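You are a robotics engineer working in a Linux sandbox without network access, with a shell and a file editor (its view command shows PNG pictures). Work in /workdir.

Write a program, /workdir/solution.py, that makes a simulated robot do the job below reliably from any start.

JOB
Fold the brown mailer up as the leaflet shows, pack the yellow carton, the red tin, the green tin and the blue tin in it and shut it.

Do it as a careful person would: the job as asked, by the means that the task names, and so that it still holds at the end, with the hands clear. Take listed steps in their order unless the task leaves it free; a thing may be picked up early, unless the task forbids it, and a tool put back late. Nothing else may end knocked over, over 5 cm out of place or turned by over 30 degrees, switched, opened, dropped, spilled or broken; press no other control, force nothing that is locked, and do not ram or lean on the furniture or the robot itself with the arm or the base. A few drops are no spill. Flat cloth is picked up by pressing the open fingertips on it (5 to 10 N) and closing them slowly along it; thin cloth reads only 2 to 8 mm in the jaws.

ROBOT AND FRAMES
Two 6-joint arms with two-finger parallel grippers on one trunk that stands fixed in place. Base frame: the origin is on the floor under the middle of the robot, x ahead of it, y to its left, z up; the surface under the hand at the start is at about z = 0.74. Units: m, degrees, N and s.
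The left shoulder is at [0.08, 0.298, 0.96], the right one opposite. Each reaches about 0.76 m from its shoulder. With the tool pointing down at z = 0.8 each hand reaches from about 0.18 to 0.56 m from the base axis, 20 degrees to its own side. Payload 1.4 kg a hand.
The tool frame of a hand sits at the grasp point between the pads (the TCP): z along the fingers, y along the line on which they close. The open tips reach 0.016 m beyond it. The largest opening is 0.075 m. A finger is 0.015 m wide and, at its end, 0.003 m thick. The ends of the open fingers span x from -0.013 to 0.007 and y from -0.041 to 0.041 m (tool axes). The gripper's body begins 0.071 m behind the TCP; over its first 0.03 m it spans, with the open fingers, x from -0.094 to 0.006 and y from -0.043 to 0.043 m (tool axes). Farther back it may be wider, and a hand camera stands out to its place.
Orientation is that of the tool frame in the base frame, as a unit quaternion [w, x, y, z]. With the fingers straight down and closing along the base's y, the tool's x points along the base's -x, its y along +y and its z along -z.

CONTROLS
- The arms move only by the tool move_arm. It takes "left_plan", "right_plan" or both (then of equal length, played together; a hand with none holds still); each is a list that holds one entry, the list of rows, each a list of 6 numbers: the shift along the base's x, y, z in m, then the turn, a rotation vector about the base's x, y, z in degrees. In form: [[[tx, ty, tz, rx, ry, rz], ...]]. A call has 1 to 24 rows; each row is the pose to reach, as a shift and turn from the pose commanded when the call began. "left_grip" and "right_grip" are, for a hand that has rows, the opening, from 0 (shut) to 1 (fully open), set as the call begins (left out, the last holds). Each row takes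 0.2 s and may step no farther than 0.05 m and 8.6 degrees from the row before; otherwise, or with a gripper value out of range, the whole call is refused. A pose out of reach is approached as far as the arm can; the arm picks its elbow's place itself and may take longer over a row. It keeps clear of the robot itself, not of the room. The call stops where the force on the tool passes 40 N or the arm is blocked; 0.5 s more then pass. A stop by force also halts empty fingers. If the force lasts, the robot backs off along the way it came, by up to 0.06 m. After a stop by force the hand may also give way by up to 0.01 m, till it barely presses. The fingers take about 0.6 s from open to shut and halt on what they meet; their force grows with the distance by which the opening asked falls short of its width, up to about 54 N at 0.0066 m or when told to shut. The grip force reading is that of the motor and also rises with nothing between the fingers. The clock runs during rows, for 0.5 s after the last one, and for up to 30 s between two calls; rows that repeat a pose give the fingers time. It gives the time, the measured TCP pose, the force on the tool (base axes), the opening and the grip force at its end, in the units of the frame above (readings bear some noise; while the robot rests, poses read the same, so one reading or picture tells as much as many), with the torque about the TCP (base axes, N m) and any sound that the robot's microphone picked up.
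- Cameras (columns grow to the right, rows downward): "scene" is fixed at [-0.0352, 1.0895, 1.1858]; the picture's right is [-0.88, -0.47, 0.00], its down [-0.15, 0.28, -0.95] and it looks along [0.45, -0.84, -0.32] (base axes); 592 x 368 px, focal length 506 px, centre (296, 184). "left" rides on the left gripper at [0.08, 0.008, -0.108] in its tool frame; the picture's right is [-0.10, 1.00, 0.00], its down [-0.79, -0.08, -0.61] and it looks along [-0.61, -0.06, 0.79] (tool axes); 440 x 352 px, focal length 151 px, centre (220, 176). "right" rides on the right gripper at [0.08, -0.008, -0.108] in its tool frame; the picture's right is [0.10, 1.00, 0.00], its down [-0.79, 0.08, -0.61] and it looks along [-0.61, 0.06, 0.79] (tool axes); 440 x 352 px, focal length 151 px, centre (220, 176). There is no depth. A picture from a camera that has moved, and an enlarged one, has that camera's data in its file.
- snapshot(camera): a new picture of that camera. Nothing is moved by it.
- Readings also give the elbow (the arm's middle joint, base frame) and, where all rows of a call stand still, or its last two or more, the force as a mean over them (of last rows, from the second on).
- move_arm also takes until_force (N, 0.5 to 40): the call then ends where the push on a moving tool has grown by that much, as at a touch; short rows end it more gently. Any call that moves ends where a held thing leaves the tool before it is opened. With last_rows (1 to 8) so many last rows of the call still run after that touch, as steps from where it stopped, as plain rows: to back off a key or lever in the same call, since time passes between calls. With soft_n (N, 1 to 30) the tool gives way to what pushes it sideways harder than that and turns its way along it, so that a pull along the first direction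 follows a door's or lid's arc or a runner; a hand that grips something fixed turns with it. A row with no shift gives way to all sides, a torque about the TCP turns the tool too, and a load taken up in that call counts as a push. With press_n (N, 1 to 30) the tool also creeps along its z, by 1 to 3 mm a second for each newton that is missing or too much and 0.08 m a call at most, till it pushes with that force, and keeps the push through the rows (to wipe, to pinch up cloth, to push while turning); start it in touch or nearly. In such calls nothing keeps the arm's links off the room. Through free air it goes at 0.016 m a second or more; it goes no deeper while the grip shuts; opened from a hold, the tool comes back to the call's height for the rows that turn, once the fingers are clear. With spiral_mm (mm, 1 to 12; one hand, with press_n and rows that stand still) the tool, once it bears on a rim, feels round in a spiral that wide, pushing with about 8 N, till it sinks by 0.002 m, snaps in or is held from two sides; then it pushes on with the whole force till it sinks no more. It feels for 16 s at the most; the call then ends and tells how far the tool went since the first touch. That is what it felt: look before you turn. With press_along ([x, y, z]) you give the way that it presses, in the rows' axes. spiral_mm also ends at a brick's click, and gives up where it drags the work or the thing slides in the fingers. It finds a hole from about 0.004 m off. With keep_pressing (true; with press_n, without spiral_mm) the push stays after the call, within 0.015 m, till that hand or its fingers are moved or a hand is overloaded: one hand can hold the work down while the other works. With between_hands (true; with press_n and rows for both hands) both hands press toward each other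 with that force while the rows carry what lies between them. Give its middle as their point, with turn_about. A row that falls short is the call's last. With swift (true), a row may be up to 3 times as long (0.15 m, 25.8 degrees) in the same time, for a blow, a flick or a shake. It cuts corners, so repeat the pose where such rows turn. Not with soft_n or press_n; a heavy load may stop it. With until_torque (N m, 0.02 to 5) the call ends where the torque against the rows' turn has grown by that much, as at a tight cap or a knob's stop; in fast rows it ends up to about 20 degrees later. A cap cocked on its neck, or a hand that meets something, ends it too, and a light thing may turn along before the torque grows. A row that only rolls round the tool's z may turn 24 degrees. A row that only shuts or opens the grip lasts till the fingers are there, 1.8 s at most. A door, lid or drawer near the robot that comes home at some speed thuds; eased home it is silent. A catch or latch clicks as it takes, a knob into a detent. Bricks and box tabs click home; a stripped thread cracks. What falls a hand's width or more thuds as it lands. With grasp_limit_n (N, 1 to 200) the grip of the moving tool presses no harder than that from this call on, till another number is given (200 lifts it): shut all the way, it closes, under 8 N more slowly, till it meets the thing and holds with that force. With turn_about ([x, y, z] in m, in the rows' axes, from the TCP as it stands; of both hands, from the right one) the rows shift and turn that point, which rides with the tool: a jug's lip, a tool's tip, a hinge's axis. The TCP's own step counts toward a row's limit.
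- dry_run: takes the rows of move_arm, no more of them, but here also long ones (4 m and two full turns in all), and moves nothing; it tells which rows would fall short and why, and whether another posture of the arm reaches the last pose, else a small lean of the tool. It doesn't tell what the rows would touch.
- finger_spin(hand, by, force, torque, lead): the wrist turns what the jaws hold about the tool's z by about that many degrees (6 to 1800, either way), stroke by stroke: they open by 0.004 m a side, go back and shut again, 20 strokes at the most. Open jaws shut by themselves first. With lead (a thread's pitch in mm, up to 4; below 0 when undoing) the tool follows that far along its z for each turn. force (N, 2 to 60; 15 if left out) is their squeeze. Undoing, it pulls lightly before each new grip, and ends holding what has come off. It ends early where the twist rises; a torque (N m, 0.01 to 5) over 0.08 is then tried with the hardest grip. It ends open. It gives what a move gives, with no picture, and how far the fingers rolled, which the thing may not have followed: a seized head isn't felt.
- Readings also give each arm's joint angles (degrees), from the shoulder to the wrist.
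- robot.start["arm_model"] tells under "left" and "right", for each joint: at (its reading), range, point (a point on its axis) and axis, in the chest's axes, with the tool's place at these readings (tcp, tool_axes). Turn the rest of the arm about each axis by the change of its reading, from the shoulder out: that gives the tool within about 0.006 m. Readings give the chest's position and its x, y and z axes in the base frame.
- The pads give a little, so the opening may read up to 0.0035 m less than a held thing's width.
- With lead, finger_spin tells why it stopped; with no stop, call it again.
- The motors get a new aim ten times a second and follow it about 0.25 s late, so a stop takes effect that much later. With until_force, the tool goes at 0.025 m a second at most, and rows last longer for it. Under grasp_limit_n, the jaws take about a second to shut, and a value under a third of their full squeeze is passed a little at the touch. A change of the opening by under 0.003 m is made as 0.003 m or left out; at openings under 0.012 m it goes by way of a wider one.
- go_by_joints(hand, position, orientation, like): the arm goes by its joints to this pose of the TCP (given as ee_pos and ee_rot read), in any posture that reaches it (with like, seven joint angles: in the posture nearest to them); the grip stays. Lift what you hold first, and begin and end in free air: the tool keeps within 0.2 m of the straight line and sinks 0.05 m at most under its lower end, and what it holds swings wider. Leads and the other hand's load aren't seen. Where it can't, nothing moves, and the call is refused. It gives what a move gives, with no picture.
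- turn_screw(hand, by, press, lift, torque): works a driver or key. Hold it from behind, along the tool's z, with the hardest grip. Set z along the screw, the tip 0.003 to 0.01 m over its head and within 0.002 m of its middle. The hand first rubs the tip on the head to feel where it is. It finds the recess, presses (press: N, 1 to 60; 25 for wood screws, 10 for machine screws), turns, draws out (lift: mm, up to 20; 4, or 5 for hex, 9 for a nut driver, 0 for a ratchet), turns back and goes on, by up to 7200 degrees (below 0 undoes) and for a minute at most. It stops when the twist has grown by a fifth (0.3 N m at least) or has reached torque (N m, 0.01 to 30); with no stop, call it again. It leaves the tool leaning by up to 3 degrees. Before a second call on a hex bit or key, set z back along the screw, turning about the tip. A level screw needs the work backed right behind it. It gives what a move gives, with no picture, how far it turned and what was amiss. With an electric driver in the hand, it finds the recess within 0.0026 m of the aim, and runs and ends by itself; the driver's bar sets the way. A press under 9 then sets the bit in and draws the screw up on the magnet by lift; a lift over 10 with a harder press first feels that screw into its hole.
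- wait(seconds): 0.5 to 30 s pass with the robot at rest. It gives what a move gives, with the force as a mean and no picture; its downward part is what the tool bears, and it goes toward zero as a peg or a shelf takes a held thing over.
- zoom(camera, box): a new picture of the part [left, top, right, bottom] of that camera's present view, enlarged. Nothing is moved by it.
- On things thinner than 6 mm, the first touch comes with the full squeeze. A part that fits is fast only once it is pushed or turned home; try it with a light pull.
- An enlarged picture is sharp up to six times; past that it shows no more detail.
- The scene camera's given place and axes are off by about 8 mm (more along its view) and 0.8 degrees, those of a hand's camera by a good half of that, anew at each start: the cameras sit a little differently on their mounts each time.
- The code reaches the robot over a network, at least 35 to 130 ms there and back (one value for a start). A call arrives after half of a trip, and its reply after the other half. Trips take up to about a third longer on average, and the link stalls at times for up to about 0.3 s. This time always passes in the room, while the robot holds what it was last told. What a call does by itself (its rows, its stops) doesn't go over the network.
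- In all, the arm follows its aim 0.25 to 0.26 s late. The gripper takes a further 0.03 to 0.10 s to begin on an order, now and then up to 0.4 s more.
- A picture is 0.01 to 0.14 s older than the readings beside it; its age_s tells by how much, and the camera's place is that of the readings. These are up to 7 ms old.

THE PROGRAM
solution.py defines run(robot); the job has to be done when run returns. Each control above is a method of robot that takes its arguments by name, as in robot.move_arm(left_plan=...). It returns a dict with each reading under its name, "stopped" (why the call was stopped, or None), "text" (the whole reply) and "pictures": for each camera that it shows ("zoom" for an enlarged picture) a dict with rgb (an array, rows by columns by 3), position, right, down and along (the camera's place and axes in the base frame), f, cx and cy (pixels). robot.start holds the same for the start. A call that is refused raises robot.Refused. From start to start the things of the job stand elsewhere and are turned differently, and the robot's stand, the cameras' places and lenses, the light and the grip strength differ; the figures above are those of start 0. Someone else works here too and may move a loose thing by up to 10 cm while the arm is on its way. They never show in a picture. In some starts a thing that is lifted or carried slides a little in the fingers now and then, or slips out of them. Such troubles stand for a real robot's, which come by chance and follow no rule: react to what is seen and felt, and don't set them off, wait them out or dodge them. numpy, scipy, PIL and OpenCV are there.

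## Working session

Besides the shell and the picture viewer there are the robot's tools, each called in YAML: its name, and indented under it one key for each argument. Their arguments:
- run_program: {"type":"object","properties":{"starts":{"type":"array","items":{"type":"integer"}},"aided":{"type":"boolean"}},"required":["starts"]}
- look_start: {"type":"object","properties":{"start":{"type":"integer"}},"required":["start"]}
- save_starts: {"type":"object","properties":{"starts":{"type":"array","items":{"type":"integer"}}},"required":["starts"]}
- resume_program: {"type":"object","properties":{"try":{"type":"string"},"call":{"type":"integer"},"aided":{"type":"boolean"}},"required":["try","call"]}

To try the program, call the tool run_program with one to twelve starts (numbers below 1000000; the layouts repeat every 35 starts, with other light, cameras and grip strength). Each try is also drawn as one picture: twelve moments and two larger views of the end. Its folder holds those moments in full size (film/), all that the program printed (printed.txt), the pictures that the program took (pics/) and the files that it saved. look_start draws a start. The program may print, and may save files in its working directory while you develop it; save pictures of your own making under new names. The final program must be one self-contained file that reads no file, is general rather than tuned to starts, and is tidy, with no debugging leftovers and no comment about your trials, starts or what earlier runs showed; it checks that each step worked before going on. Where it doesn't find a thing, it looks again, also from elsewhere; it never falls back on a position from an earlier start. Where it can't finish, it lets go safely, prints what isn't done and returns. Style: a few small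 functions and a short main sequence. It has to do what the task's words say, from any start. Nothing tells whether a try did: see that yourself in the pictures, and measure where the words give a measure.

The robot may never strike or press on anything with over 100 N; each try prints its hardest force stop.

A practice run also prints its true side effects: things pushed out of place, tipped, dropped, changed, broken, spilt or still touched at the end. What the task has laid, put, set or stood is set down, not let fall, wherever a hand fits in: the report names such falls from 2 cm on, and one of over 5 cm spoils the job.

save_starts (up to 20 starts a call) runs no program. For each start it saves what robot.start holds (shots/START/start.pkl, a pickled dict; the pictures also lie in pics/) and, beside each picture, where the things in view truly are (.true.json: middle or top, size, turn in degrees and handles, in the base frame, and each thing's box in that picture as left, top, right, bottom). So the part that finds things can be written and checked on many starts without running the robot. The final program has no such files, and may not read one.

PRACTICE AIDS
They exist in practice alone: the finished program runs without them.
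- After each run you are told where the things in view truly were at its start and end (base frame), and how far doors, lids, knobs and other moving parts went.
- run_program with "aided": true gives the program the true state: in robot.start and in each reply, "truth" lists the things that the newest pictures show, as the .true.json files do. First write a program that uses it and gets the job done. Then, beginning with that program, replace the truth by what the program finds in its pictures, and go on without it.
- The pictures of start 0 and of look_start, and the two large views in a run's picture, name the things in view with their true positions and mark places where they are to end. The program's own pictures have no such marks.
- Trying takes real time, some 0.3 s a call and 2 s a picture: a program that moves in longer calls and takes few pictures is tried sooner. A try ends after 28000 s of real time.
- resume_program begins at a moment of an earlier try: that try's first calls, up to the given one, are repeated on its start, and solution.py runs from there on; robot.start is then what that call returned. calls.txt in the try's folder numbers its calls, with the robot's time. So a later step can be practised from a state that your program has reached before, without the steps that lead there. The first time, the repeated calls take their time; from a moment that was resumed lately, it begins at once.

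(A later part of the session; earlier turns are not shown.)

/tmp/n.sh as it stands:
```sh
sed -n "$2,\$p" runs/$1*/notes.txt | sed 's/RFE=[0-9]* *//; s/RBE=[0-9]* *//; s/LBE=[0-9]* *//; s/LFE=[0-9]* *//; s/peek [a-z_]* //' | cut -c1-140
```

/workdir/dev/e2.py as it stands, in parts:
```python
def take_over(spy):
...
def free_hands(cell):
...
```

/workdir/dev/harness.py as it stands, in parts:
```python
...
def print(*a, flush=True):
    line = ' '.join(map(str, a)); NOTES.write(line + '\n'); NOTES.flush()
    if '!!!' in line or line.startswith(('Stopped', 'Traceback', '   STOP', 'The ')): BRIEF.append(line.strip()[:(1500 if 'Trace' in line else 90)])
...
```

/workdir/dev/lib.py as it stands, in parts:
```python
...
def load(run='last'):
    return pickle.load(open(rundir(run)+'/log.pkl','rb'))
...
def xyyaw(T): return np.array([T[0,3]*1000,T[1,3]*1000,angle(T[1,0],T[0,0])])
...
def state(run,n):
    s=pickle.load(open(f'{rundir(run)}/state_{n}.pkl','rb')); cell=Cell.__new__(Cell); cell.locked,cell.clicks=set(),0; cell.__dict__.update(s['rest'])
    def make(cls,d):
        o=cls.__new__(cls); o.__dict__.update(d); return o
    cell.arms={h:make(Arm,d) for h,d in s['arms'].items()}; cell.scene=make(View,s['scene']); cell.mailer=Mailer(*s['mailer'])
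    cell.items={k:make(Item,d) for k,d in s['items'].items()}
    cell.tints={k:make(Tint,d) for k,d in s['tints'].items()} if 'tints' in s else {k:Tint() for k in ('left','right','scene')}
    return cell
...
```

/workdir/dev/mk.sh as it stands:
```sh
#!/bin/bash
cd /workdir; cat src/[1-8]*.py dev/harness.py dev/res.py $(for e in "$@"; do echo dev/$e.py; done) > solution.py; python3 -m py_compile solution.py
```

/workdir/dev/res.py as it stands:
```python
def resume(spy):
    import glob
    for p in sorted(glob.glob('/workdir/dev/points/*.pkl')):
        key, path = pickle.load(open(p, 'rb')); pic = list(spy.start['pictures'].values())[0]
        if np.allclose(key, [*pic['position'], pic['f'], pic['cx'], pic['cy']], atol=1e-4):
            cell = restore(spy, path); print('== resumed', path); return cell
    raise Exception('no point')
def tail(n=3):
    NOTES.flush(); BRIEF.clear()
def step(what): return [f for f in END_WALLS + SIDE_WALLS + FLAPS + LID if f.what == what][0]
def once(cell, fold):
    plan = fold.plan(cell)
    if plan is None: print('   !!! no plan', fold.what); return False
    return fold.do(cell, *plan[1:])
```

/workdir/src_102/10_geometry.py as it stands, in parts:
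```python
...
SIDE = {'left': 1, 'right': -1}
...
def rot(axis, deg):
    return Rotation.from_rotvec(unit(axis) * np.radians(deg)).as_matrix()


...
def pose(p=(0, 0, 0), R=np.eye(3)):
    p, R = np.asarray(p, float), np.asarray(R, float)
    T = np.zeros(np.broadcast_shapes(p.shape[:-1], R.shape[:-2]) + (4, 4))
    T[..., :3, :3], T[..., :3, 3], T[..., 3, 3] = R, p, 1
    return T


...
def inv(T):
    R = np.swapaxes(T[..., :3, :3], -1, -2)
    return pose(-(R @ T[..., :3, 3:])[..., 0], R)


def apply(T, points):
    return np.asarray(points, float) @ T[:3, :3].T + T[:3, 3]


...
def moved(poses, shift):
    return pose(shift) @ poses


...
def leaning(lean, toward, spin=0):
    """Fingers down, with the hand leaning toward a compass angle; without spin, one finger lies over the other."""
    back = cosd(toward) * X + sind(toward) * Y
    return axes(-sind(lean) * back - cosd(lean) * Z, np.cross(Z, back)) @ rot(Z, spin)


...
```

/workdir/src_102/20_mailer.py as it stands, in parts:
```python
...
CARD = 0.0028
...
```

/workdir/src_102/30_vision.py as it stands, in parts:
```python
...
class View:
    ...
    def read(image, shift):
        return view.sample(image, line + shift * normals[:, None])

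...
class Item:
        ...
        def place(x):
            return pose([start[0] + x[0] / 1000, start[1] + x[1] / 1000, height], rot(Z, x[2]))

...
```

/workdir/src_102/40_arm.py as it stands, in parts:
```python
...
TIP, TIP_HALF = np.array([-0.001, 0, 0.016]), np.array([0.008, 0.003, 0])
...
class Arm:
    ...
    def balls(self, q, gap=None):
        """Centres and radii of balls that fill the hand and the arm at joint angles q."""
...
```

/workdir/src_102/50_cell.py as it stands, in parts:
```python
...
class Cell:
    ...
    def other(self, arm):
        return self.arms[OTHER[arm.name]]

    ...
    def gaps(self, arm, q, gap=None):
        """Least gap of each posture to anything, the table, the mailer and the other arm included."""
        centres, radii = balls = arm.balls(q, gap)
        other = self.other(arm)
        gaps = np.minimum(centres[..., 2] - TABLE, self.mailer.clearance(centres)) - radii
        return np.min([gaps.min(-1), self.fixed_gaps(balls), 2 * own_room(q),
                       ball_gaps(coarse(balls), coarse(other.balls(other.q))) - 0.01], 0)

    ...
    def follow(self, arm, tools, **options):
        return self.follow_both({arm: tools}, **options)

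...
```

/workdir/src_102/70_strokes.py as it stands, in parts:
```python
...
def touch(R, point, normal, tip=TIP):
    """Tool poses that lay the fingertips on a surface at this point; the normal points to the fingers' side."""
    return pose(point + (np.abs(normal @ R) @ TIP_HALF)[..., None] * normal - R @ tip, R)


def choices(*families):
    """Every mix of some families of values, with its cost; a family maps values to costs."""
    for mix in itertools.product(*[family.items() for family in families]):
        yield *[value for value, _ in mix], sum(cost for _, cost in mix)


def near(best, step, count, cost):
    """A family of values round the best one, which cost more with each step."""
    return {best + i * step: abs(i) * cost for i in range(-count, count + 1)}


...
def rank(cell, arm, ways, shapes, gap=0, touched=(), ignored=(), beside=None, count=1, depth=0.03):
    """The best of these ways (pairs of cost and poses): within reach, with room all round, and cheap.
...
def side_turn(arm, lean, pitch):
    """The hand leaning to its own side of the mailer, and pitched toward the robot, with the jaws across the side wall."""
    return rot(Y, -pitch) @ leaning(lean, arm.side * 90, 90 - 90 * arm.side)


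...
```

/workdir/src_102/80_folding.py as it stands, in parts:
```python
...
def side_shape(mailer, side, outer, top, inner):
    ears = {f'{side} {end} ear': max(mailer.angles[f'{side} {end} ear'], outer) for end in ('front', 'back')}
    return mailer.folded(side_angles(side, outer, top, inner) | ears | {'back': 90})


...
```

```bash
cd /workdir; ls runs | tail -8; for r in 104 105 106 107; do echo "--- $r"; sh /tmp/n.sh $r 1 | head -70; done
```

```text
102_start31
103_start26
103_start28
103_start63
104_start28
105_start28
106_start28
107_start28
--- 104
left gap 8.4 F [ 3.4 -2.4  6.7] grip 40.0
right gap 45.0 F [-2.1 -3.4 27.2] grip 0.1
   [788] at resume: [399. -99.   1. 741.   0.] LO=90 LI=112 LT=68 front=83 back=86
left LO=90 LI=112 LT=68 front=83 back=86 tip [-24.7 100.4  10.3] z [ 24.5   0.4 -96.9] x [-96.9   0.5 -24.5]
right LO=90 LI=112 LT=68 front=83 back=86 tip [ -8.  -33.2  -0.6] z [ 28.7  50.1 -81.7] x [-43.1 -69.4 -57.7]
   [793] left off: [399. -99.   1. 741.   0.] LI=64 LT=45 front=83 LO=53 back=86 
   [795] right off: [ 376. -115.    0.  741.    0.] LI=63 LT=44 LO=51 front=79
   [804] inspect<free_hands [ 373.  -120.7   -1. ] err [-3.  -5.7 -1. ] n680 s0.004 LO=51 LT=33(44) LI=73(63) (88)
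== 804 roll over the left side left -1/5  (real 646, waited 12)
   [810] approach<take [ 372.2 -120.5   -1.1] err [-3.8 -5.5 -1.1] n276 s0.002 (88)
   [820] peek roll_side: [ 377. -115.    0.  741.    0.] LI=63 LT=44 LO=54 front=79 back=84
   [822] peek roll_side: [ 377. -115.    0.  741.    0.] LT=44 LI=63 LO=75 front=79 back=84
   [824] peek roll_side: [ 377. -115.    0.  741.    0.] LT=44 LI=63 LO=89 front=79 back=84
   [826] peek roll_side: [ 377. -115.    0.  741.    0.] LI=67 LT=46 LO=88 front=79 back=84
   [828] peek roll_side: [ 377. -115.    0.  741.    0.] LI=74 LT=52 LO=90 front=79 back=84
   [830] peek roll_side: [ 377. -115.    0.  741.    0.] LI=87 LO=90 LT=52 front=80 back=84
   [832] peek roll_side: [ 377. -115.    0.  741.    0.] LI=99 LO=90 LT=50 front=80 back=84
   [834] peek roll_side: [ 377. -115.    0.  741.    0.] LI=108 LO=89 LT=51 front=80 back=84
   [836] gap 11.5: [ 377. -115.    0.  741.    0.] LO=90 LI=120 LT=58 front=82 back=84
   [838] gap 8.4: [ 377. -115.    0.  741.    0.] LO=90 LI=121 LT=59 front=82 back=84
   [840] gap 9.0: [ 377. -115.    0.  741.    0.] LO=90 LI=119 LT=60 front=83 back=84
   [842] gap 9.0: [ 377. -115.    0.  741.    0.] LO=90 LI=118 LT=62 front=83 back=84
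   [845] after roll_side: [ 377. -115.    0.  741.    0.] LI=69 LT=44 front=83 LO=52 back=84 
   [854] after roll_side: [ 377. -115.    0.  741.    0.] LI=70 front=83 LT=44 back=84 LO=52 
   [865] after roll_side: [ 377. -115.    0.  741.    0.] LI=70 front=83 LT=44 LO=52 back=84 
   [871] inspect<do [ 372.3 -120.4   -1.1] err [-2.7 -5.4 -1.1] n701 s0.004 front=80 back=85 (91) LW=-1(0) LO=54(51) LT=80(44) LI=84(70) (88
   !!! NOT DONE roll over the left side 871
== end 871 real 698 waited 62 cpu 7
--- 105
left gap 8.4 F [ 3.4 -2.4  6.7] grip 40.0
right gap 45.0 F [-2.1 -3.4 27.2] grip 0.1
   [788] at resume: [399. -99.   1. 741.   0.] LO=90 LI=112 LT=68 front=83 back=86
left LO=90 LI=112 LT=68 front=83 back=86 tip [-24.7 100.4  10.3] z [ 24.5   0.4 -96.9] x [-96.9   0.5 -24.5]
right LO=90 LI=112 LT=68 front=83 back=86 tip [ -8.  -33.2  -0.6] z [ 28.7  50.1 -81.7] x [-43.1 -69.4 -57.7]
   [793] left off: [399. -99.   1. 741.   0.] LI=64 LT=45 front=83 LO=53 back=86 
   [795] right off: [ 377. -115.    0.  741.    0.] LI=63 LT=44 LO=51 front=78 back=84
   [804] inspect<free_hands [ 373.9 -120.4   -1.1] err [-3.1 -5.4 -1.1] n687 s0.004 LO=51 LT=31(44) LI=75(63) (88)
== 804 roll over the left side left -1/8  (real 15, waited 13)
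   [810] approach<take [ 373.7 -120.9   -1.1] err [-3.3 -5.9 -1.1] n291 s0.004 (88)
   [824] peek roll_side: [ 376. -116.   -1.  741.    0.] LI=63 LT=44 LO=53 RW=-2
   [826] peek roll_side: [ 376. -116.   -1.  741.    0.] LT=44 LI=63 LO=77 RW=-2
   [828] peek roll_side: [ 376. -116.   -1.  741.    0.] LT=44 LI=63 LO=84 RW=-2
   [830] peek roll_side: [ 375. -116.   -1.  741.    0.] LI=70 LT=44 LO=87 front=92
   [832] peek roll_side: [ 375. -117.   -1.  741.    0.] LI=78 LT=48 LO=89 front=92
   [834] peek roll_side: [ 375. -117.   -1.  741.    0.] LI=85 LO=89 LT=55 front=91
   [836] peek roll_side: [ 375. -118.   -1.  741.    0.] LI=91 LO=89 LT=60 front=91
   [838] peek roll_side: [ 375. -118.   -1.  741.    0.] LI=98 LO=89 LT=64 front=91
   [840] gap 8.7: [ 375. -119.   -1.  742.    0.] LO=90 LI=112 LT=68 RW=-2
   [842] gap 8.4: [ 375. -119.   -1.  741.    0.] LO=90 LI=113 LT=67 RW=-2
   [844] gap 8.7: [ 374. -119.   -1.  741.    0.] LO=90 LI=112 LT=68 RW=-2
   [846] gap 12.7: [ 374. -119.   -1.  741.    0.] LO=90 LI=112 LT=68 RW=-2
   [849] after roll_side: [ 374. -117.   -1.  741.    0.] LI=66 LT=44 LO=52 RW=-2
   [859] after roll_side: [ 374. -117.   -1.  741.    0.] LI=66 LT=44 LO=52 
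   [868] after roll_side: [ 374. -117.   -1.  741.    0.] LI=66 LT=44 LO=51 
   [876] inspect<do [ 371.1 -122.5   -1.8] err [-2.9 -5.5 -0.8] n822 s0.003 front=89 back=86 LW=-1(0) LO=53(51) LT=22(44) LI=88(66) (88) RW=
   !!! NOT DONE roll over the left side 876
== 876 roll over the left side left -1/6  (real 76, waited 71)
   [882] approach<take [ 371.  -123.3   -1.8] err [-3.  -6.3 -0.8] n436 s0.004 (88) RW=-5(-2)
   [895] peek roll_side: [ 372. -116.   -1.  741.    0.] LI=66 LT=44 LO=54 
   [897] peek roll_side: [ 372. -116.   -1.  741.    0.] LT=44 LI=66 LO=76 
   [899] peek roll_side: [ 371. -117.   -1.  742.    0.] LI=66 LT=43 LO=78 
   [901] peek roll_side: [ 371. -117.   -1.  742.    0.] LI=76 LT=43 LO=80 front=92
   STOP 902 stopped in row 2 (left hand): the held thing left the tool; the commanded pose is now the measured one shove<roll_side<do
   [905] peek roll_side: [ 372. -118.   -1.  741.    0.] LI=98 LO=83 LT=30 front=92
   [907] peek roll_side: [ 372. -118.   -1.  741.    0.] LI=114 LO=85 LT=18 front=92
   [909] peek roll_side: [ 372. -118.   -1.  741.    0.] LI=119 LO=86 LT=15 front=92
   [911] peek roll_side: [ 372. -118.   -1.  741.    0.] LI=128 LO=87 LT=8 front=92
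   STOP 912 stopped in row 5 (left hand): the held thing left the tool; the commanded pose is now the measured one squeeze_side<roll_side<do
   [914] gap 9.0: [ 371. -121.   -1.  742.    0.] LO=90 LT=57 front=91 back=91
   [916] gap 8.7: [ 371. -121.   -1.  741.    0.] LO=90 LT=58 front=91 back=91
   [918] gap 9.9: [ 371. -121.   -1.  742.    0.] LO=90 LT=58 front=91 back=91
   [920] gap 9.3: [ 371. -121.   -1.  741.    0.] LO=90 LT=60 front=91 back=91
   [923] after roll_side: [ 371. -121.   -1.  741.    0.] LT=44 LI=91 LO=90
   [933] after roll_side: [ 371. -121.   -1.  741.    0.] LT=37 LI=76 LO=90
   [944] after roll_side: [ 371. -121.   -1.  741.    0.] LT=62 LI=74 LO=89 LW=5
   [952] inspect<do [ 367.7 -128.    -2. ] err [-3.3 -7.  -1. ] n917 s0.004 front=90 back=91 (90) LW=6(5) LO=86(89) LT=82(61) LI=90(74) (90)
   !!! NOT DONE roll over the left side 952
== end 952 real 137 waited 129 cpu 8
--- 106
left gap 8.4 F [ 3.4 -2.4  6.7] grip 40.0
right gap 45.0 F [-2.1 -3.4 27.2] grip 0.1
   [788] at resume: [399. -99.   1. 741.   0.] LO=90 LI=112 LT=68 front=83 back=86
left LO=90 LI=112 LT=68 front=83 back=86 tip [-24.7 100.4  10.3] z [ 24.5   0.4 -96.9] x [-96.9   0.5 -24.5]
right LO=90 LI=112 LT=68 front=83 back=86 tip [ -8.  -33.2  -0.6] z [ 28.7  50.1 -81.7] x [-43.1 -69.4 -57.7]
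   [793] left off: [399. -99.   1. 741.   0.] LI=64 LT=44 front=83 LO=52 back=86 
   [795] right off: [ 379. -111.   -5.  741.    0.] LI=63 LT=44 LO=44 front=77
   [804] inspect<free_hands [ 374.9 -116.2   -5.6] err [-4.1 -5.2 -0.6] n717 s0.005 LO=44 LT=34(44) LI=69(63) (82)
   [810] approach<take [ 375.2 -115.8   -5.6] err [-3.8 -4.8 -0.6] n421 s0.004 (88)
   [821] held: [ 377. -111.   -5.  741.    0.] RW=-2 RI=16 front=90 back=84 lid=-2
   [825] after [20]: [ 377. -111.   -5.  741.    0.] RW=-2 lid=-2 front=90 RI=16 back=84
   [831] inspect<experiment [ 373.6 -116.9   -6.4] err [-3.4 -5.9 -1.4] n739 s0.005 front=88 back=84 LT=32(44) LI=72(63) (79)
       {}
   [837] approach<take [ 373.7 -116.4   -6.4] err [-3.3 -5.4 -1.4] n441 s0.005 (79)
   [848] held: [ 383. -107.  -11.  742.    0.] RW=-2 RI=16 back=92 front=92 lid=-12 tuck=-2
   [852] after [30]: [ 385. -106.  -12.  741.    0.] lid=-2 RI=16 back=85 front=92
   [857] inspect<experiment [ 382.  -111.7  -13.3] err [-3.  -5.7 -1.3] n811 s0.003 front=90 back=85 LT=32(44) LI=72(63) (79)
       {}
   [863] approach<take [ 382.3 -111.2  -13.4] err [-2.7 -5.2 -1.4] n463 s0.003 (79)
   [872] held: [ 387. -103.  -15.  742.    0.] RI=16 back=92 lid=-12 front=92 tuck=-3
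   [877] after [30, 30]: [ 392. -102.  -19.  741.    0.] lid=-2 RI=16 back=85 front=92
   [883] inspect<experiment [ 389.3 -108.1  -19.7] err [-2.7 -6.1 -0.7] n834 s0.002 front=90 back=85 LT=30(44) LI=75(63)
       {}
== 883 roll over the left side left -3/4  (real 127, waited 115)
   [888] approach<take [ 389.2 -107.7  -19.8] err [-2.8 -5.7 -0.8] n380 s0.001 LI=77(63)
   [901] peek roll_side: [ 392. -102.  -19.  741.    0.] LI=63 LT=44 LO=53 front=90 back=85
   [903] peek roll_side: [ 392. -102.  -19.  741.    0.] LT=44 LI=63 LO=77 front=90 back=85
   [905] peek roll_side: [ 392. -102.  -19.  741.    0.] LT=44 LI=63 LO=86 front=90 back=85
   [907] peek roll_side: [ 392. -102.  -19.  741.    0.] LT=44 LI=64 LO=89 front=90 back=85
   [909] peek roll_side: [ 392. -102.  -19.  741.    0.] LI=75 LT=52 LO=90 front=90 back=85
   [911] peek roll_side: [ 392. -102.  -19.  741.    0.] LI=85 LO=87 LT=59 front=90 back=85
   [913] peek roll_side: [ 392. -102.  -19.  741.    0.] LI=90 LO=88 LT=62 front=90 back=85
   [915] peek roll_side: [ 392. -102.  -19.  741.    0.] LI=97 LO=89 LT=65 front=90 back=85
   [917] gap 8.7: [ 392. -102.  -19.  741.    0.] LO=90 LI=111 LT=69 front=90 back=85
   [919] gap 8.4: [ 392. -102.  -19.  741.    0.] LO=90 LI=111 LT=69 front=90 back=85
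   [921] gap 12.7: [ 392. -102.  -19.  741.    0.] LO=90 LI=108 LT=68 front=90 back=85
   [923] gap 12.7: [ 392. -102.  -19.  741.    0.] LO=90 LI=109 LT=67 front=90 back=85
   [925] gap 9.0: [ 392. -102.  -19.  741.    0.] LO=90 LI=111 LT=69 front=90 back=85
   [927] gap 8.7: [ 392. -102.  -19.  741.    0.] LO=90 LI=111 LT=69 front=90 back=85
      wipe 6 [-4.4  3.1 21.9] [-30.2 100.1  10.5] 32.7
   [929] gap 12.7: [ 393. -102.  -19.  741.    0.] LO=90 LI=108 LT=69 front=90 back=85
   [931] gap 12.7: [ 393. -102.  -19.  741.    0.] LO=90 LI=108 LT=68 front=90 back=85
   [933] gap 8.7: [ 393. -102.  -19.  741.    0.] LO=90 LI=110 LT=70 front=90 back=85
   [935] gap 8.7: [ 393. -102.  -19.  741.    0.] LO=90 LI=109 LT=71 front=90 back=85
      wipe 10 [-2.4  4.1 26.5] [-34.1 101.1   9.1] 27.6
   [937] gap 13.0: [ 393. -102.  -19.  741.    0.] LO=90 LI=108 LT=68 front=90 back=85
   [939] gap 13.0: [ 393. -102.  -19.  741.    0.] LO=90 LI=109 LT=67 front=90 back=85
   [941] gap 8.7: [ 393. -102.  -19.  741.    0.] LO=90 LI=111 LT=69 front=90 back=85
   [943] gap 8.7: [ 393. -102.  -19.  741.    0.] LO=90 LI=109 LT=71 front=90 back=85
      wipe 14 [-2.5  2.2 26.4] [-37.  103.6   5.5] 25.0
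   [946] after roll_side: [ 393. -102.  -19.  741.    0.] LI=66 LT=44 front=88 back=85 LO=51 
   [955] after roll_side: [ 393. -101.  -19.  741.    0.] LI=66 front=88 LT=44 back=86 LO=52 
   [966] after roll_side: [ 393. -101.  -19.  741.    0.] LI=66 front=88 LT=44 back=86 LO=50 
   [972] inspect<do [ 390.9 -106.8  -19.6] err [-3.1 -5.8 -0.6] n886 s0.003 front=85 back=86 LW=-1(0) LO=53(50) LT=17(44) LI=92(66) RW=-2(-2
   !!! NOT DONE roll over the left side 972
== end 972 real 194 waited 179 cpu 16
--- 107
left gap 8.4 F [ 3.4 -2.4  6.7] grip 40.0
right gap 45.0 F [-2.1 -3.4 27.2] grip 0.1
   [788] at resume: [399. -99.   1. 741.   0.] LO=90 LI=112 LT=68 front=83 back=86
left LO=90 LI=112 LT=68 front=83 back=86 tip [-24.7 100.4  10.3] z [ 24.5   0.4 -96.9] x [-96.9   0.5 -24.5]
right LO=90 LI=112 LT=68 front=83 back=86 tip [ -8.  -33.2  -0.6] z [ 28.7  50.1 -81.7] x [-43.1 -69.4 -57.7]
   [793] left off: [399. -99.   1. 741.   0.] LI=64 LT=45 front=83 LO=53 back=86 
   [795] right off: [ 377. -114.    0.  741.    0.] LI=63 LT=44 LO=51 front=78 RI=16
   [804] inspect<free_hands [ 373.8 -119.8   -1.3] err [-3.2 -5.8 -1.3] n674 s0.003 LO=50 LT=38(44) LI=67(63) (83) (88)
== 804 roll over the left side left -1/5  (real 14, waited 11)
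   [809] approach<take [ 373.6 -120.3   -1.3] err [-3.4 -6.3 -1.3] n288 s0.002 LI=67(63) (83)
   [823] peek roll_side: [ 378. -114.    0.  741.    0.] LI=63 LT=44 LO=53 front=78 back=84
   [825] peek roll_side: [ 378. -114.    0.  741.    0.] LT=44 LI=63 LO=77 front=78 back=84
   [827] peek roll_side: [ 378. -114.    0.  741.    0.] LT=44 LI=63 LO=90 front=78 back=84
   [829] peek roll_side: [ 378. -114.    0.  741.    0.] LT=45 LI=65 LO=90 front=78 back=84
   [831] peek roll_side: [ 378. -114.    0.  741.    0.] LI=74 LT=51 LO=90 front=78 back=84
   [833] peek roll_side: [ 378. -114.    0.  741.    0.] LI=90 LO=90 LT=47 front=79 back=84
   [835] peek roll_side: [ 378. -114.    0.  741.    0.] LI=102 LO=90 LT=45 front=79 back=84
   [837] peek roll_side: [ 378. -114.    0.  741.    0.] LI=109 LO=89 LT=47 front=80 back=84
   [839] gap 17.7: [ 378. -114.    0.  741.    0.] LO=90 LI=117 LT=54 front=81 back=84
   [841] gap 13.6: [ 378. -114.    0.  741.    0.] LO=90 LI=119 LT=56 front=82 back=84
   [843] gap 8.7: [ 378. -114.    0.  741.    0.] LO=90 LI=119 LT=61 front=82 back=84
   [845] gap 8.4: [ 378. -114.    0.  741.    0.] LO=90 LI=119 LT=61 front=82 back=84
   [847] gap 13.6: [ 378. -114.    0.  741.    0.] LO=90 LI=115 LT=60 front=82 back=84
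   [849] gap 13.9: [ 378. -114.    0.  741.    0.] LT=58 LI=112 LO=90 front=82 back=84
   [851] gap 8.4: [ 378. -114.    0.  742.    0.] LT=61 LI=119 LO=90 front=83 back=84
   [853] gap 9.6: [ 378. -114.    0.  742.    0.] LT=63 LI=117 LO=90 front=83 back=84
      rock 0.022 7 [-1.6  9.7 -0.1] [-26.7 100.9  39.6] [ 22.6  10.5 -96.8]
   [855] gap 13.0: [ 378. -114.    0.  742.    0.] LT=65 LI=115 LO=90 front=83 back=84
      rock 0.022 14 [0.6 7.4 3.1] [-27.  102.1  39.6] [ 22.4  22.2 -94.9]
   REACH 856 left hand out of reach, approached as far as the arm can: row 2 (row 2: the arm would meet the other arm; short by 0.001 m and 
   [857] gap 13.3: [ 378. -114.    0.  742.    0.] LT=65 LI=115 LO=90 front=83 back=84
      rock 0.022 21 [-4.4 11.7  1.3] [-26.9 102.3  39.6] [ 22.   23.2 -94.8]
   REACH 858 left hand out of reach, approached as far as the arm can: row 1 (row 1: the arm would meet the other arm; short by 0.005 m and 
   [859] gap 13.3: [ 378. -114.    0.  742.    0.] LT=65 LI=115 LO=90 front=83 back=84
      rock 0.022 28 [-4.7 11.2  2.3] [-26.8 102.3  39.6] [ 22.2  23.1 -94.7]
   [861] gap 11.8: [ 378. -114.    0.  741.    0.] LT=61 LI=119 LO=90 front=83 back=84
      rock 0.022 10 [3.2 1.4 5.3] [-26.6 102.   39. ] [ 24.2  17.  -95.5]
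   [863] gap 8.4: [ 378. -114.    0.  741.    0.] LT=60 LI=120 LO=90 front=83 back=84
      rock 0.022 0 [ 3.6 -3.4  2.3] [-25.9 100.8  38.8] [ 25.6   1.4 -96.7]
   [865] gap 13.3: [ 378. -114.    0.  741.    0.] LT=61 LI=111 LO=90 front=83 back=84
   [867] gap 13.6: [ 378. -114.    0.  741.    0.] LT=59 LI=111 LO=90 front=83 back=84
   [869] gap 8.4: [ 378. -114.    0.  742.    0.] LT=62 LI=118 LO=90 front=83 back=84
   [871] gap 9.9: [ 378. -114.    0.  742.    0.] LT=65 LI=115 LO=90 front=83 back=84
      rock 0.014 7 [-2.   9.3 -0.4] [-26.6 100.8  45.3] [ 24.1  11.4 -96.4]
   [873] gap 12.4: [ 378. -114.    0.  742.    0.] LT=67 LI=113 LO=90 front=83 back=84
      rock 0.014 14 [-1.3 10.   1. ] [-26.6 101.5  45.7] [ 23.9  23.1 -94.3]
   REACH 874 left hand out of reach, approached as far as the arm can: row 2 (row 2: the arm would meet the other arm; short by 0.002 m and 
   [875] gap 12.4: [ 378. -114.    0.  742.    0.] LT=67 LI=113 LO=90 front=83 back=84
      rock 0.014 21 [-0.8  9.1  1.4] [-26.6 101.5  45.6] [ 23.9  23.1 -94.3]
   REACH 876 left hand out of reach, approached as far as the arm can: row 1 (row 1: the arm would meet the other arm; short by 0.004 m and 
   [877] gap 12.4: [ 378. -114.    0.  742.    0.] LT=67 LI=113 LO=90 front=83 back=84
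      rock 0.014 28 [-1.  10.3  2.1] [-26.6 101.5  45.6] [ 23.9  23.1 -94.3]
   [879] gap 10.9: [ 378. -114.    0.  742.    0.] LT=60 LI=119 LO=90 front=83 back=84
      rock 0.014 10 [-3.1  7.9  0.1] [-26.1 101.6  46.2] [ 25.1  16.8 -95.3]
   [881] gap 8.1: [ 378. -114.    0.  741.    0.] LT=59 LI=120 LO=90 front=83 back=84
      rock 0.014 0 [ 4.1 -5.4  0.4] [-24.9 100.9  46.8] [ 25.9   0.7 -96.6]
   [883] gap 13.0: [ 378. -114.    0.  741.    0.] LT=59 LI=110 LO=90 front=83 back=84
   [885] gap 12.7: [ 378. -114.    0.  741.    0.] LI=111 LO=90 LT=63 front=83 back=84
   [887] gap 8.7: [ 378. -114.    0.  741.    0.] LI=116 LO=90 LT=64 front=83 back=84
   [889] gap 10.2: [ 378. -114.    0.  741.    0.] LI=114 LO=90 LT=66 front=83 back=84
      rock 0.035 7 [ 0.2  4.9 12.8] [-26.1 101.2  33.1] [ 24.9  11.1 -96.2]
   [891] gap 13.9: [ 378. -114.    0.  741.    0.] LI=112 LO=90 LT=68 front=83 back=84
      rock 0.035 14 [-5.  10.6 11.3] [-26.2 102.7  32.7] [ 24.7  21.  -94.6]
   REACH 892 left hand out of reach, approached as far as the arm can: row 2 (row 2: the arm would meet the other arm; short by 0.001 m and 
   [893] gap 13.9: [ 378. -114.    0.  741.    0.] LI=112 LO=90 LT=68 front=83 back=84
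      rock 0.035 21 [-2.2  9.6 11. ] [-26.1 102.6  32.6] [ 24.7  21.  -94.6]
   REACH 894 left hand out of reach, approached as far as the arm can: row 1 (row 1: the arm would meet the other arm; short by 0.005 m and 
   [895] gap 13.9: [ 378. -114.   -1.  741.    0.] LI=112 LO=90 LT=68 front=83 back=84
      rock 0.035 28 [-2.8  8.6 11.3] [-26.1 102.7  32.6] [ 24.7  21.2 -94.5]
   [897] gap 12.7: [ 378. -114.   -1.  741.    0.] LI=114 LO=90 LT=66 front=83 back=84
```

```bash
cd /workdir; cat > dev/e4.py <<'E'
def squeeze_side(cell, stroke):
    arm, tool = stroke.arm, stroke.tools[-1]
    foot = apply(tool, TIP + arm.side * stroke.gaps[-1] / 2 * Y)
    for lean in (0, 9, -2, 8, -2, 7, -2, 6):
        if arm.gap > 0.0115:
            R = tool[:3, :3] @ rot(X, arm.side * lean)
            cell.follow(arm, [pose(foot - R @ (TIP + arm.side * (arm.gap / 2 - 0.002) * Y), R)], pace=0.004, grip=0, rest=3, grasp_limit_n=28)
    cell.follow(arm, [tool], grip=0, rest=5, grasp_limit_n=40)
    out = arm.side * stroke.place[:3, 1]
    for rise, N, D in ((0.008, 8, 8), (0.008, 14, 14), (0.008, 20, 22), (0.03, 14, 16), (0.03, 20, 24)):
        if cell.clicks >= 2: break
        arm.push = np.zeros(3)
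        high = moved(tool, rise * Z)
        cell.follow(arm, [arm.aim], grip=0.013, rest=3, grasp_limit_n=200)
        cell.follow(arm, [high], rest=1)
        arm.push = N * out
        wide = moved(high, 0.006 * out)
        cell.follow(arm, [wide], pace=0.002, grip=0.0204, rest=3)
        for share in (0.5, 1, 1.3):
            arm.push = N * out - share * D * Z
            cell.follow(arm, [moved(wide, -0.002 * share * Z)], pace=0.002, rest=2)
            print('      wipe', rise, N, share * D, arm.force, apply(inv(cell.mailer.place), arm.tip) * 1000, cell.clicks)
    arm.push = np.zeros(3)
    cell.follow(arm, [arm.aim], rest=1)
    return True
def experiment(spy):
    cell = take_over(spy)
    free_hands(cell)
    once(cell, step('roll over the left side'))
E
dev/mk.sh pk e2 e4
```

```text
(no output)
```

resume_program:
  try: "102_start28"
  call: 729
  aided: true

```text
start 28: the program ran to its end; ended at 1560 s after 146 calls; force stops 0; side effects: none; picture: runs/108_start28/film.png
truly, at the start (base frame, m): brown mailer middle [0.32, -0.071, 0.741], turned -62.0 degrees; yellow carton middle [0.304, -0.309, 0.751], turned -6.0 degrees; brown mailer inside top [0.324, -0.069, 0.743], turned -62.0 degrees; red tin middle [0.292, 0.203, 0.75], turned -132.0 degrees; green tin middle [0.288, 0.309, 0.75], turned 45.0 degrees; blue tin middle [0.324, -0.457, 0.75], turned 167.0 degrees; brown mailer left outer wall middle [0.256, 0.049, 0.741], turned to 0.0 degrees (shut 90.0, open 0.0); brown mailer left wall top middle [0.239, 0.08, 0.741], turned to 0.0 degrees (shut 90.0, open 0.0); brown mailer left inner wall middle [0.222, 0.111, 0.741], turned to 0.0 degrees (shut 90.0, open 0.0); brown mailer left back ear middle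 [0.343, 0.088, 0.741], turned to 0.0 degrees (shut 90.0, open 0.0); brown mailer left front ear middle [0.175, -0.003, 0.741], turned to -0.0 degrees (shut 90.0, open 0.0); brown mailer right front ear middle [0.297, -0.229, 0.741], turned to -0.0 degrees (shut 90.0, open 0.0); brown mailer back wall middle [0.405, -0.025, 0.741], turned to -0.0 degrees (shut 90.0, open 0.0); brown mailer front wall middle [0.236, -0.117, 0.741], turned to 0.0 degrees (shut 90.0, open 0.0); brown mailer right outer wall middle [0.385, -0.191, 0.741], turned to 0.0 degrees (shut 90.0, open 0.0); brown mailer right wall top middle [0.402, -0.222, 0.741], turned to 0.0 degrees (shut 90.0, open 0.0)
truly, at the end (base frame, m): brown mailer middle [0.375, -0.099, 0.741], turned -92.0 degrees; yellow carton middle [0.349, -0.554, 0.751], turned 1.0 degrees; brown mailer inside top [0.379, -0.099, 0.743], turned -92.0 degrees; red tin middle [0.375, 0.364, 0.75], turned -160.0 degrees; green tin middle [0.288, 0.309, 0.75], turned 45.0 degrees; blue tin middle [0.324, -0.457, 0.75], turned 167.0 degrees; brown mailer left lid wing middle [0.452, 0.014, 0.87], turned to 0.0 degrees (shut 90.0, open 0.0); brown mailer right lid wing middle [0.444, -0.218, 0.87], turned to -1.5 degrees (shut 90.0, open 0.0); brown mailer left inner wall middle [0.38, 0.025, 0.805], turned to 70.8 degrees (shut 90.0, open 0.0); brown mailer left wall top middle [0.381, 0.053, 0.788], turned to 42.6 degrees (shut 90.0, open 0.0); brown mailer right inner wall middle [0.367, -0.305, 0.75], turned to 15.8 degrees (shut 90.0, open 0.0); brown mailer tuck flap middle [0.454, -0.102, 0.96], turned to 0.1 degrees (shut 90.0, open 0.0); brown mailer left back ear middle [0.416, -0.001, 0.775], turned to 90.6 degrees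 (shut 90.0, open 0.0); brown mailer left outer wall middle [0.38, 0.029, 0.763], turned to 41.0 degrees (shut 90.0, open 0.0); brown mailer right wall top middle [0.368, -0.271, 0.742], turned to -0.0 degrees (shut 90.0, open 0.0); brown mailer lid middle [0.448, -0.102, 0.869], turned to -0.4 degrees (shut 90.0, open 0.0)
truly, parts that move: brown mailer left outer wall turns from 90 (shut) to 0 (open) degrees: 0 at the start, 0 to 90.4 on the way, 41 at the end; brown mailer left wall top turns from 90 (shut) to 0 (open) degrees: 0 at the start, 0 to 67.9 on the way, 42.6 at the end; brown mailer left inner wall turns from 90 (shut) to 0 (open) degrees: 0 at the start, 0 to 118.8 on the way, 70.8 at the end; brown mailer left back ear turns from 90 (shut) to 0 (open) degrees: 0 at the start, 0 to 110.8 on the way, 90.6 at the end; brown mailer left front ear turns from 90 (shut) to 0 (open) degrees: -0 at the start, -0 to 113.6 on the way, 92.1 at the end; brown mailer right front ear turns from 90 (shut) to 0 (open) degrees: -0 at the start, -0 to 90.2 on the way, 83 at the end; brown mailer back wall turns from 90 (shut) to 0 (open) degrees: -0 at the start, -0 to 86.3 on the way, 86.2 at the end; brown mailer front wall turns from 90 (shut) to 0 (open) degrees: 0 at the start, 0 to 86 on the way, 84.8 at the end
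!!! NOT DONE roll over the left side 932
end 932 real 128 cpu 6
```

```bash
cd /workdir; sh /tmp/n.sh 108 9 | head -90
```

```text
== 804 roll over the left side left -1/5  (real 17, waited 14)
   [809] approach<take [ 373.1 -119.4   -1. ] err [-3.9 -4.4 -1. ] n276 s0.002 (88)
   [821] peek roll_side: [ 377. -115.    0.  741.    0.] LI=63 LT=44 LO=53 front=78 back=84
   [823] peek roll_side: [ 377. -115.    0.  741.    0.] LI=63 LT=44 LO=74 front=78 back=84
   [825] peek roll_side: [ 377. -115.    0.  741.    0.] LT=44 LI=63 LO=87 front=78 back=84
   [827] peek roll_side: [ 377. -115.    0.  741.    0.] LI=66 LT=46 LO=87 front=78 back=84
   [829] peek roll_side: [ 377. -115.    0.  741.    0.] LI=75 LT=50 LO=90 front=78 back=84
   [831] peek roll_side: [ 377. -115.    0.  741.    0.] LI=91 LO=90 LT=45 front=78 back=84
   [833] peek roll_side: [ 377. -115.    0.  741.    0.] LI=102 LO=90 LT=43 front=79 back=84
   [835] peek roll_side: [ 377. -115.    0.  741.    0.] LI=109 LO=89 LT=44 front=79 back=84
   [837] gap 18.9: [ 377. -115.    0.  741.    0.] LI=116 LO=90 LT=53 front=80 back=84
   [839] gap 14.6: [ 377. -115.    0.  741.    0.] LO=90 LI=116 LT=58 front=82 back=84
   [841] gap 8.7: [ 377. -115.    0.  741.    0.] LO=90 LI=119 LT=61 front=82 back=84
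   [843] gap 8.4: [ 377. -115.    0.  741.    0.] LO=90 LI=119 LT=61 front=82 back=84
   [845] gap 12.7: [ 377. -115.    0.  741.    0.] LO=90 LI=116 LT=60 front=82 back=84
   [847] gap 12.7: [ 377. -115.    0.  741.    0.] LO=90 LI=117 LT=60 front=82 back=84
   [849] gap 21.1: [ 377. -115.    0.  741.    0.] LO=90 LI=119 LT=61 front=83 back=84
   [851] gap 21.1: [ 377. -115.    0.  741.    0.] LO=90 LI=118 LT=61 front=83 back=84
      wipe 0.008 8 4.0 [-3.2 -3.7  0.5] [-25.6 109.5  10.2] 0
   [853] gap 21.1: [ 377. -115.    0.  741.    0.] LO=90 LI=118 LT=61 front=83 back=84
      wipe 0.008 8 8 [-1.8 -4.   4.7] [-26.  109.6   9. ] 0
   [855] gap 21.1: [ 377. -115.    0.  741.    0.] LO=90 LI=118 LT=62 front=83 back=84
      wipe 0.008 8 10.4 [ 2.5 -5.7  3. ] [-26.5 109.3   7. ] 0
   [857] gap 13.3: [ 377. -113.    0.  741.    0.] LO=90 LI=116 LT=60 front=83 back=84
   [859] gap 13.3: [ 377. -113.    0.  741.    0.] LO=90 LI=115 LT=60 front=83 back=84
   [861] gap 20.8: [ 377. -113.    0.  741.    0.] LO=90 LI=117 LT=62 front=83 back=84
   [863] gap 20.8: [ 377. -113.    0.  741.    0.] LO=90 LI=117 LT=63 front=83 back=84
      wipe 0.008 14 7.0 [-2.1 -5.4  6.8] [-26.5 112.8   9.7] 0
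   [865] gap 20.8: [ 377. -113.    0.  741.    0.] LO=90 LI=116 LT=64 front=83 back=84
      wipe 0.008 14 14 [-0.7 -6.1  6.2] [-27.8 113.7   5.2] 0
   [867] gap 20.8: [ 377. -112.    0.  741.    0.] LO=90 LI=116 LT=64 front=83 back=84
      wipe 0.008 14 18.2 [-2.  -5.9  8. ] [-28.1 113.8   2.1] 0
   [869] gap 13.0: [ 377. -111.    0.  741.    0.] LO=90 LI=114 LT=62 front=83 back=84
   [871] gap 13.0: [ 377. -111.    0.  741.    0.] LO=90 LI=114 LT=62 front=83 back=84
   [873] gap 21.1: [ 377. -108.    0.  741.    0.] LO=90 LI=115 LT=64 front=83 back=84
   [875] gap 21.1: [ 377. -108.    0.  741.    0.] LO=90 LI=115 LT=65 front=83 back=84
      wipe 0.008 20 11.0 [  1.6 -10.    5.8] [-28.  119.2   6.5] 0
   [877] gap 21.1: [ 376. -106.   -1.  741.    0.] LO=90 LI=113 LT=66 front=83 back=84
      wipe 0.008 20 22 [-1.7 -9.6 10.9] [-30.1 123.6   1.1] 0
   [879] gap 21.1: [ 376. -106.   -1.  741.    0.] LO=90 LI=113 LT=67 front=83 back=84
      wipe 0.008 20 28.6 [  1.5 -11.3  17. ] [-31.1 124.5  -0.1] 0
   [881] gap 13.3: [ 376. -104.   -1.  741.    0.] LO=90 LI=111 LT=65 front=83 back=84
   [883] gap 13.3: [ 376. -105.   -1.  741.    0.] LI=112 LO=90 LT=62 front=83 back=84
   [885] gap 20.8: [ 376. -105.   -1.  741.    0.] LI=116 LO=90 LT=64 front=83 back=84
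   [887] gap 20.8: [ 376. -105.   -1.  741.    0.] LI=115 LO=90 LT=64 front=83 back=84
      wipe 0.03 14 8.0 [ 0.9 -6.9  4.1] [-28.5 120.6  29.9] 0
   [889] gap 20.8: [ 376. -105.   -1.  741.    0.] LO=90 LI=114 LT=66 front=83 back=84
      wipe 0.03 14 16 [ 1.1 -5.9  4.9] [-29.4 121.1  25. ] 0
   [891] gap 20.8: [ 376. -105.   -1.  741.    0.] LO=90 LI=113 LT=66 front=83 back=84
      wipe 0.03 14 20.8 [-1.5 -2.4  5.5] [-30.8 121.   20.5] 0
   [893] gap 13.0: [ 376. -103.   -1.  741.    0.] LI=111 LO=90 LT=64 front=83 back=84
   [895] gap 13.3: [ 376. -103.   -1.  741.    0.] LI=111 LO=90 LT=63 front=83 back=84
   [897] gap 20.8: [ 376. -101.   -2.  741.    0.] LI=115 LO=90 LT=65 front=83 back=84
   [899] gap 20.8: [ 376. -101.   -2.  741.    0.] LO=90 LI=114 LT=65 front=83 back=84
      wipe 0.03 20 12.0 [ 0.6 -8.4  6. ] [-29.7 126.4  27.5] 0
   [901] gap 21.1: [376. -98.  -2. 741.   0.] LO=90 LI=113 LT=67 front=83 back=84
      wipe 0.03 20 24 [ 2.  -9.3  7. ] [-32.  129.7  19.5] 0
   [903] gap 21.1: [376. -98.  -2. 741.   0.] LO=90 LI=112 LT=68 front=83 back=84
      wipe 0.03 20 31.200000000000003 [ 1.6 -9.3  6.4] [-33.3 130.3  16. ] 0
   [905] gap 20.5: [376. -98.  -2. 741.   0.] LI=103 LO=90 LT=62 front=83 back=84
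   [908] after roll_side: [376. -99.  -2. 741.   0.] LI=70 front=83 LT=44 back=84 LO=52 
   [917] after roll_side: [376. -99.  -2. 741.   0.] LI=71 front=86 back=86 LT=40 LO=52 
   [925] after roll_side: [376. -99.  -2. 741.   0.] LI=71 front=86 back=86 LT=43 LO=41 
   [932] inspect<do [ 371.7 -105.3   -3.1] err [-3.3 -6.3 -1.1] n798 s0.004 front=83 back=87 (91) LW=-1(0) LO=41(41) LT=33(43) LI=76(71) RW=
   !!! NOT DONE roll over the left side 932
== end 932 real 128 waited 122 cpu 6
```

```bash
cd /workdir; cat > dev/trest.py <<'E'
exec(open('/workdir/dev/lib.py').read())
import re
N={'front wall':'front','back wall':'back','left outer wall':'LO','left wall top':'LT','left inner wall':'LI','right outer wall':'RO','right wall top':'RT','right inner wall':'RI'}
for d in sorted(glob.glob('/workdir/runs/101_*'))+sorted(glob.glob('/workdir/runs/103_*'))+sorted(glob.glob('/workdir/runs/100_*')):
    try: log=pickle.load(open(d+'/log.pkl','rb'))
    except Exception: continue
    notes=open(d+'/notes.txt').read()
    out=[]
    for n,side in re.findall(r'== (\d+) roll over the (\w+)',notes):
        n=int(n); a={}
        for e in log:
            if n-5<=e['n']<=n and 'pic' in e:
                for t in e['r'].get('truth') or []:
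                    if 'now' in t and t['name'][13:] in N: a[N[t['name'][13:]]]=t['now']
        s=side[0].upper()
        clicks=[int(x) - n for x in re.findall(r'SOUND (\d+)',notes) if n<int(x)<n+70]
        who=[w for x,w in re.findall(r'SOUND (\d+).* (\w+)<\w+<\w+\n',notes) if n<int(x)<n+70]
        out.append(f"{s}: "+' '.join(f'{k}={a.get(k,float("nan")):.0f}' for k in ((['front','back'] if s=='L' else [])+[s+'O',s+'T',s+'I']))+f' {[w[:2] for w in who]}')
    print(d.split('/')[-1],' | '.join(out))
E
python3 dev/trest.py; grep -n "peek raise_side" runs/103_start28/notes.txt | sed 's/RFE=[0-9]* *//; s/RBE=[0-9]* *//; s/LBE=[0-9]* *//; s/LFE=[0-9]* *//; s/peek [a-z_]* //' | cut -c1-120 | head -14
```

```text
101_start105 L: front=nan back=nan LO=nan LT=45 LI=21 ['sq'] | R: RO=49 RT=53 RI=20 ['sq']
101_start43 L: front=nan back=nan LO=50 LT=52 LI=19 ['pr'] | R: RO=48 RT=50 RI=21 ['sq']
101_start44 L: front=nan back=nan LO=51 LT=50 LI=20 ['sq'] | R: RO=51 RT=51 RI=20 ['sq']
101_start45 L: front=nan back=nan LO=nan LT=45 LI=21 ['sq'] | R: RO=48 RT=51 RI=20 ['sq']
101_start46 L: front=nan back=nan LO=49 LT=43 LI=21 ['sq'] | R: RO=48 RT=49 RI=21 ['sq']
101_start47 L: front=nan back=nan LO=nan LT=45 LI=21 ['sq'] | R: RO=49 RT=55 RI=20 ['sq']
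101_start48 L: front=nan back=nan LO=48 LT=52 LI=19 ['sq'] | R: RO=49 RT=53 RI=21 ['pr']
101_start49 L: front=nan back=nan LO=48 LT=51 LI=21 ['pr'] | R: RO=nan RT=55 RI=18 [] | R: RO=nan RT=70 RI=nan [] | R: RO=90 RT=70 RI=109 ['sq']
101_start50 L: front=nan back=nan LO=48 LT=47 LI=19 ['pr'] | R: RO=50 RT=50 RI=20 ['sq']
101_start52 L: front=nan back=nan LO=49 LT=51 LI=20 ['sq'] | R: RO=49 RT=53 RI=20 ['sq']
101_start53 L: front=nan back=nan LO=48 LT=51 LI=21 ['pr'] | R: RO=48 RT=48 RI=19 ['pr']
101_start54 L: front=nan back=nan LO=nan LT=42 LI=22 ['sq'] | R: RO=49 RT=54 RI=19 ['sq']
103_start26 L: front=nan back=nan LO=52 LT=50 LI=21 ['pr'] | R: RO=nan RT=50 RI=20 ['sq']
103_start28 L: front=nan back=nan LO=49 LT=50 LI=19 ['pr'] | R: RO=48 RT=48 RI=20 ['sq']
103_start63 L: front=nan back=nan LO=51 LT=43 LI=20 ['sq'] | R: RO=nan RT=48 RI=20 ['sq']
100_start19 
82:   [754] peek raise_side: [ 395. -103.    1.  741.    0.] LI=29 LT=6 front=84 back=84 LO=7 
83:   [756] peek raise_side: [ 395. -103.    1.  741.    0.] LI=29 LT=7 front=84 back=84 LO=16 
84:   [758] peek raise_side: [ 395. -103.    1.  741.    0.] LI=30 LT=8 front=84 back=84 LO=33 
85:   [760] peek raise_side: [ 395. -103.    1.  741.    0.] LI=29 LT=7 front=84 back=84 LO=52 
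86:   [762] peek raise_side: [ 395. -103.    1.  741.    0.] LI=29 LT=7 front=84 back=84 LO=71
87:   [764] peek raise_side: [ 395. -103.    1.  741.    0.] LI=19 LO=33 front=84 back=84 
88:   [766] peek raise_side: [ 395. -103.    1.  741.    0.] LI=19 LO=56 front=84 back=84 
89:   [768] peek raise_side: [ 395. -103.    1.  741.    0.] LI=19 LO=80 front=84 back=84 
90:   [770] peek raise_side: [ 395. -103.    1.  741.    0.] LI=22 LT=6 LO=90 front=84 back=84 
91:   [772] peek raise_side: [ 395. -103.    1.  741.    0.] LT=13 LI=32 LO=92 front=84 back=83 
92:   [774] peek raise_side: [ 395. -103.    1.  741.    0.] LT=36 LI=37 LO=92 front=84 back=83 
93:   [776] peek raise_side: [ 395. -103.    1.  741.    0.] LT=85 LI=34 LO=88 front=84 back=84
94:   [778] peek raise_side: [ 395. -103.    1.  741.    0.] LT=87 LI=34 LO=88 front=84 back=84
123:   [939] peek raise_side: [ 387. -106.    0.  741.    0.] RI=29 RT=6 front=88 LI=92 LO=90 back=88 LT=87 RO=7
```

```bash
cd /workdir; cat > dev/feasD3.py <<'E'
exec(open('/workdir/dev/lib.py').read())
import time,re
def prop_ways(cell, arm, n, shape, beside, why=False):
    ways, side = [], SIDE[n]
    for along, lean, toward, spin, cost in choices(near(0, 0.018, 2, 0.5), near(45, 7, 2, 1), near(0, 15, 3, 1), near(0, 30, 6, 0)):
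        R = leaning(lean, arm.side * 90 + toward, spin)
        tool = touch(R, np.array([along, side * 0.0949 - side * np.abs(R[1]) @ TIP_HALF, CARD]), Z)
        tool = shape.place @ tool
        ways.append((cost, [tool, moved(tool, -0.03 * tool[:3, 2])]))
    f = why_not if why else rank
    return f(cell, arm, ways, [shape] * 2, touched=['base', n + ' inner'], ignored=[f'{n} {p}' for p in ('outer', 'top', 'front ear', 'back ear')], beside=beside, depth=0.02)
for f in sorted(glob.glob('/workdir/runs/101_*/notes.txt'))[:int(sys.argv[1])] + glob.glob('/workdir/runs/103_start28/notes.txt'):
    run = f.split('/')[3]
    for n, side in re.findall(r'== (\d+) roll over the (\w+)', open(f).read())[:1]:
        cell = state(run, int(n)); arm = cell.arms[side]; other = cell.other(arm)
        shape = side_shape(cell.mailer, side, 90, 90, 90)
        print(run, n, side, xyyaw(cell.mailer.place))
        for depth in (0.048, 0.03):
          for along, pitch, lean in ((-0.025, 14, 0), (-0.025, 28, 0), (-0.025, 14, 8)):
            R = shape.place[:3, :3] @ side_turn(arm, lean, pitch)
            keep = touch(R, apply(shape.place, [along, arm.side * 0.0998, 0.067 - depth]), Z)
            k = rank(cell, arm, [(0, [keep])], [shape], 0.0084, ignored=[f'{side} {p}' for p in ('outer', 'top', 'inner', 'front ear', 'back ear')])
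            if not k: print('   ', depth, along, pitch, 'no keep'); continue
            t = time.time(); s = prop_ways(cell, other, side, shape, k[0].balls())
            print('   ', depth, along, pitch, lean, 'keep %.0f' % k[0].score, *([ '%.1f' % s[0].score, apply(inv(shape.place) @ s[0].tools[0], TIP) * 1000, shape.place[:3, :3].T @ s[0].tools[0][:3, 2], shape.place[:3, :3].T @ s[0].tools[0][:3, 0]] if s else ['none']), '%.1fs' % (time.time() - t))
            if not s and depth == 0.03 and pitch == 28: prop_ways(cell, other, side, shape, k[0].balls(), True)
E
python3 dev/feasD3.py 2
```

```text
101_start105 683 left [394.32 -70.61   0.14]
    0.048 -0.025 14 0 keep 12 none 0.7s
    0.048 -0.025 28 0 keep 7 none 0.7s
    0.048 -0.025 14 8 keep 12 -3.2 [18.   89.55  8.  ] [ 0.56  0.56 -0.62] [-0.83  0.39 -0.39] 0.7s
    0.03 -0.025 14 0 keep 12 -1.3 [-0.   89.06  4.92] [ 0.35  0.61 -0.71] [-0.87  0.5   0.  ] 0.7s
    0.03 -0.025 28 0 keep 12 -0.7 [-18.    91.05   5.16] [ 0.2   0.76 -0.62] [-0.97  0.26  0.  ] 0.7s
    0.03 -0.025 14 8 keep 12 -0.8 [-18.    91.05   5.16] [ 0.2   0.76 -0.62] [-0.97  0.26  0.  ] 0.7s
101_start43 701 left [391.83 -71.34   0.3 ]
    0.048 -0.025 14 0 keep 11 -5.5 [18.   89.45  8.46] [ 0.61  0.61 -0.52] [-0.79  0.43 -0.43] 0.7s
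    0.048 -0.025 28 0 keep 10 -5.3 [18.   89.45  8.46] [ 0.61  0.61 -0.52] [-0.79  0.43 -0.43] 0.7s
    0.048 -0.025 14 8 keep 11 -3.2 [18.   89.55  8.  ] [ 0.56  0.56 -0.62] [-0.83  0.39 -0.39] 0.7s
    0.03 -0.025 14 0 keep 12 -1.0 [-0.   89.3   5.16] [ 0.39  0.68 -0.62] [-0.87  0.5   0.  ] 0.7s
    0.03 -0.025 28 0 keep 12 -0.6 [-0.   89.3   5.16] [ 0.39  0.68 -0.62] [-0.87  0.5   0.  ] 0.7s
    0.03 -0.025 14 8 keep 12 -0.6 [-0.   89.3   5.16] [ 0.39  0.68 -0.62] [-0.87  0.5   0.  ] 0.7s
103_start28 786 left [ 390.51 -110.18    0.15]
    0.048 -0.025 14 0 keep 12 none 0.7s
    0.048 -0.025 28 0 keep 12 none 0.7s
    0.048 -0.025 14 8 keep 12 -3.2 [18.   89.55  8.  ] [ 0.56  0.56 -0.62] [-0.83  0.39 -0.39] 0.7s
    0.03 -0.025 14 0 keep 12 -0.8 [-36.    90.78   4.92] [ 0.18  0.68 -0.71] [-0.97  0.26  0.  ] 0.7s
    0.03 -0.025 28 0 keep 12 -0.3 [-36.    90.78   4.92] [ 0.18  0.68 -0.71] [-0.97  0.26  0.  ] 0.7s
    0.03 -0.025 14 8 keep 12 -0.3 [-36.    90.78   4.92] [ 0.18  0.68 -0.71] [-0.97  0.26  0.  ] 0.7s
```

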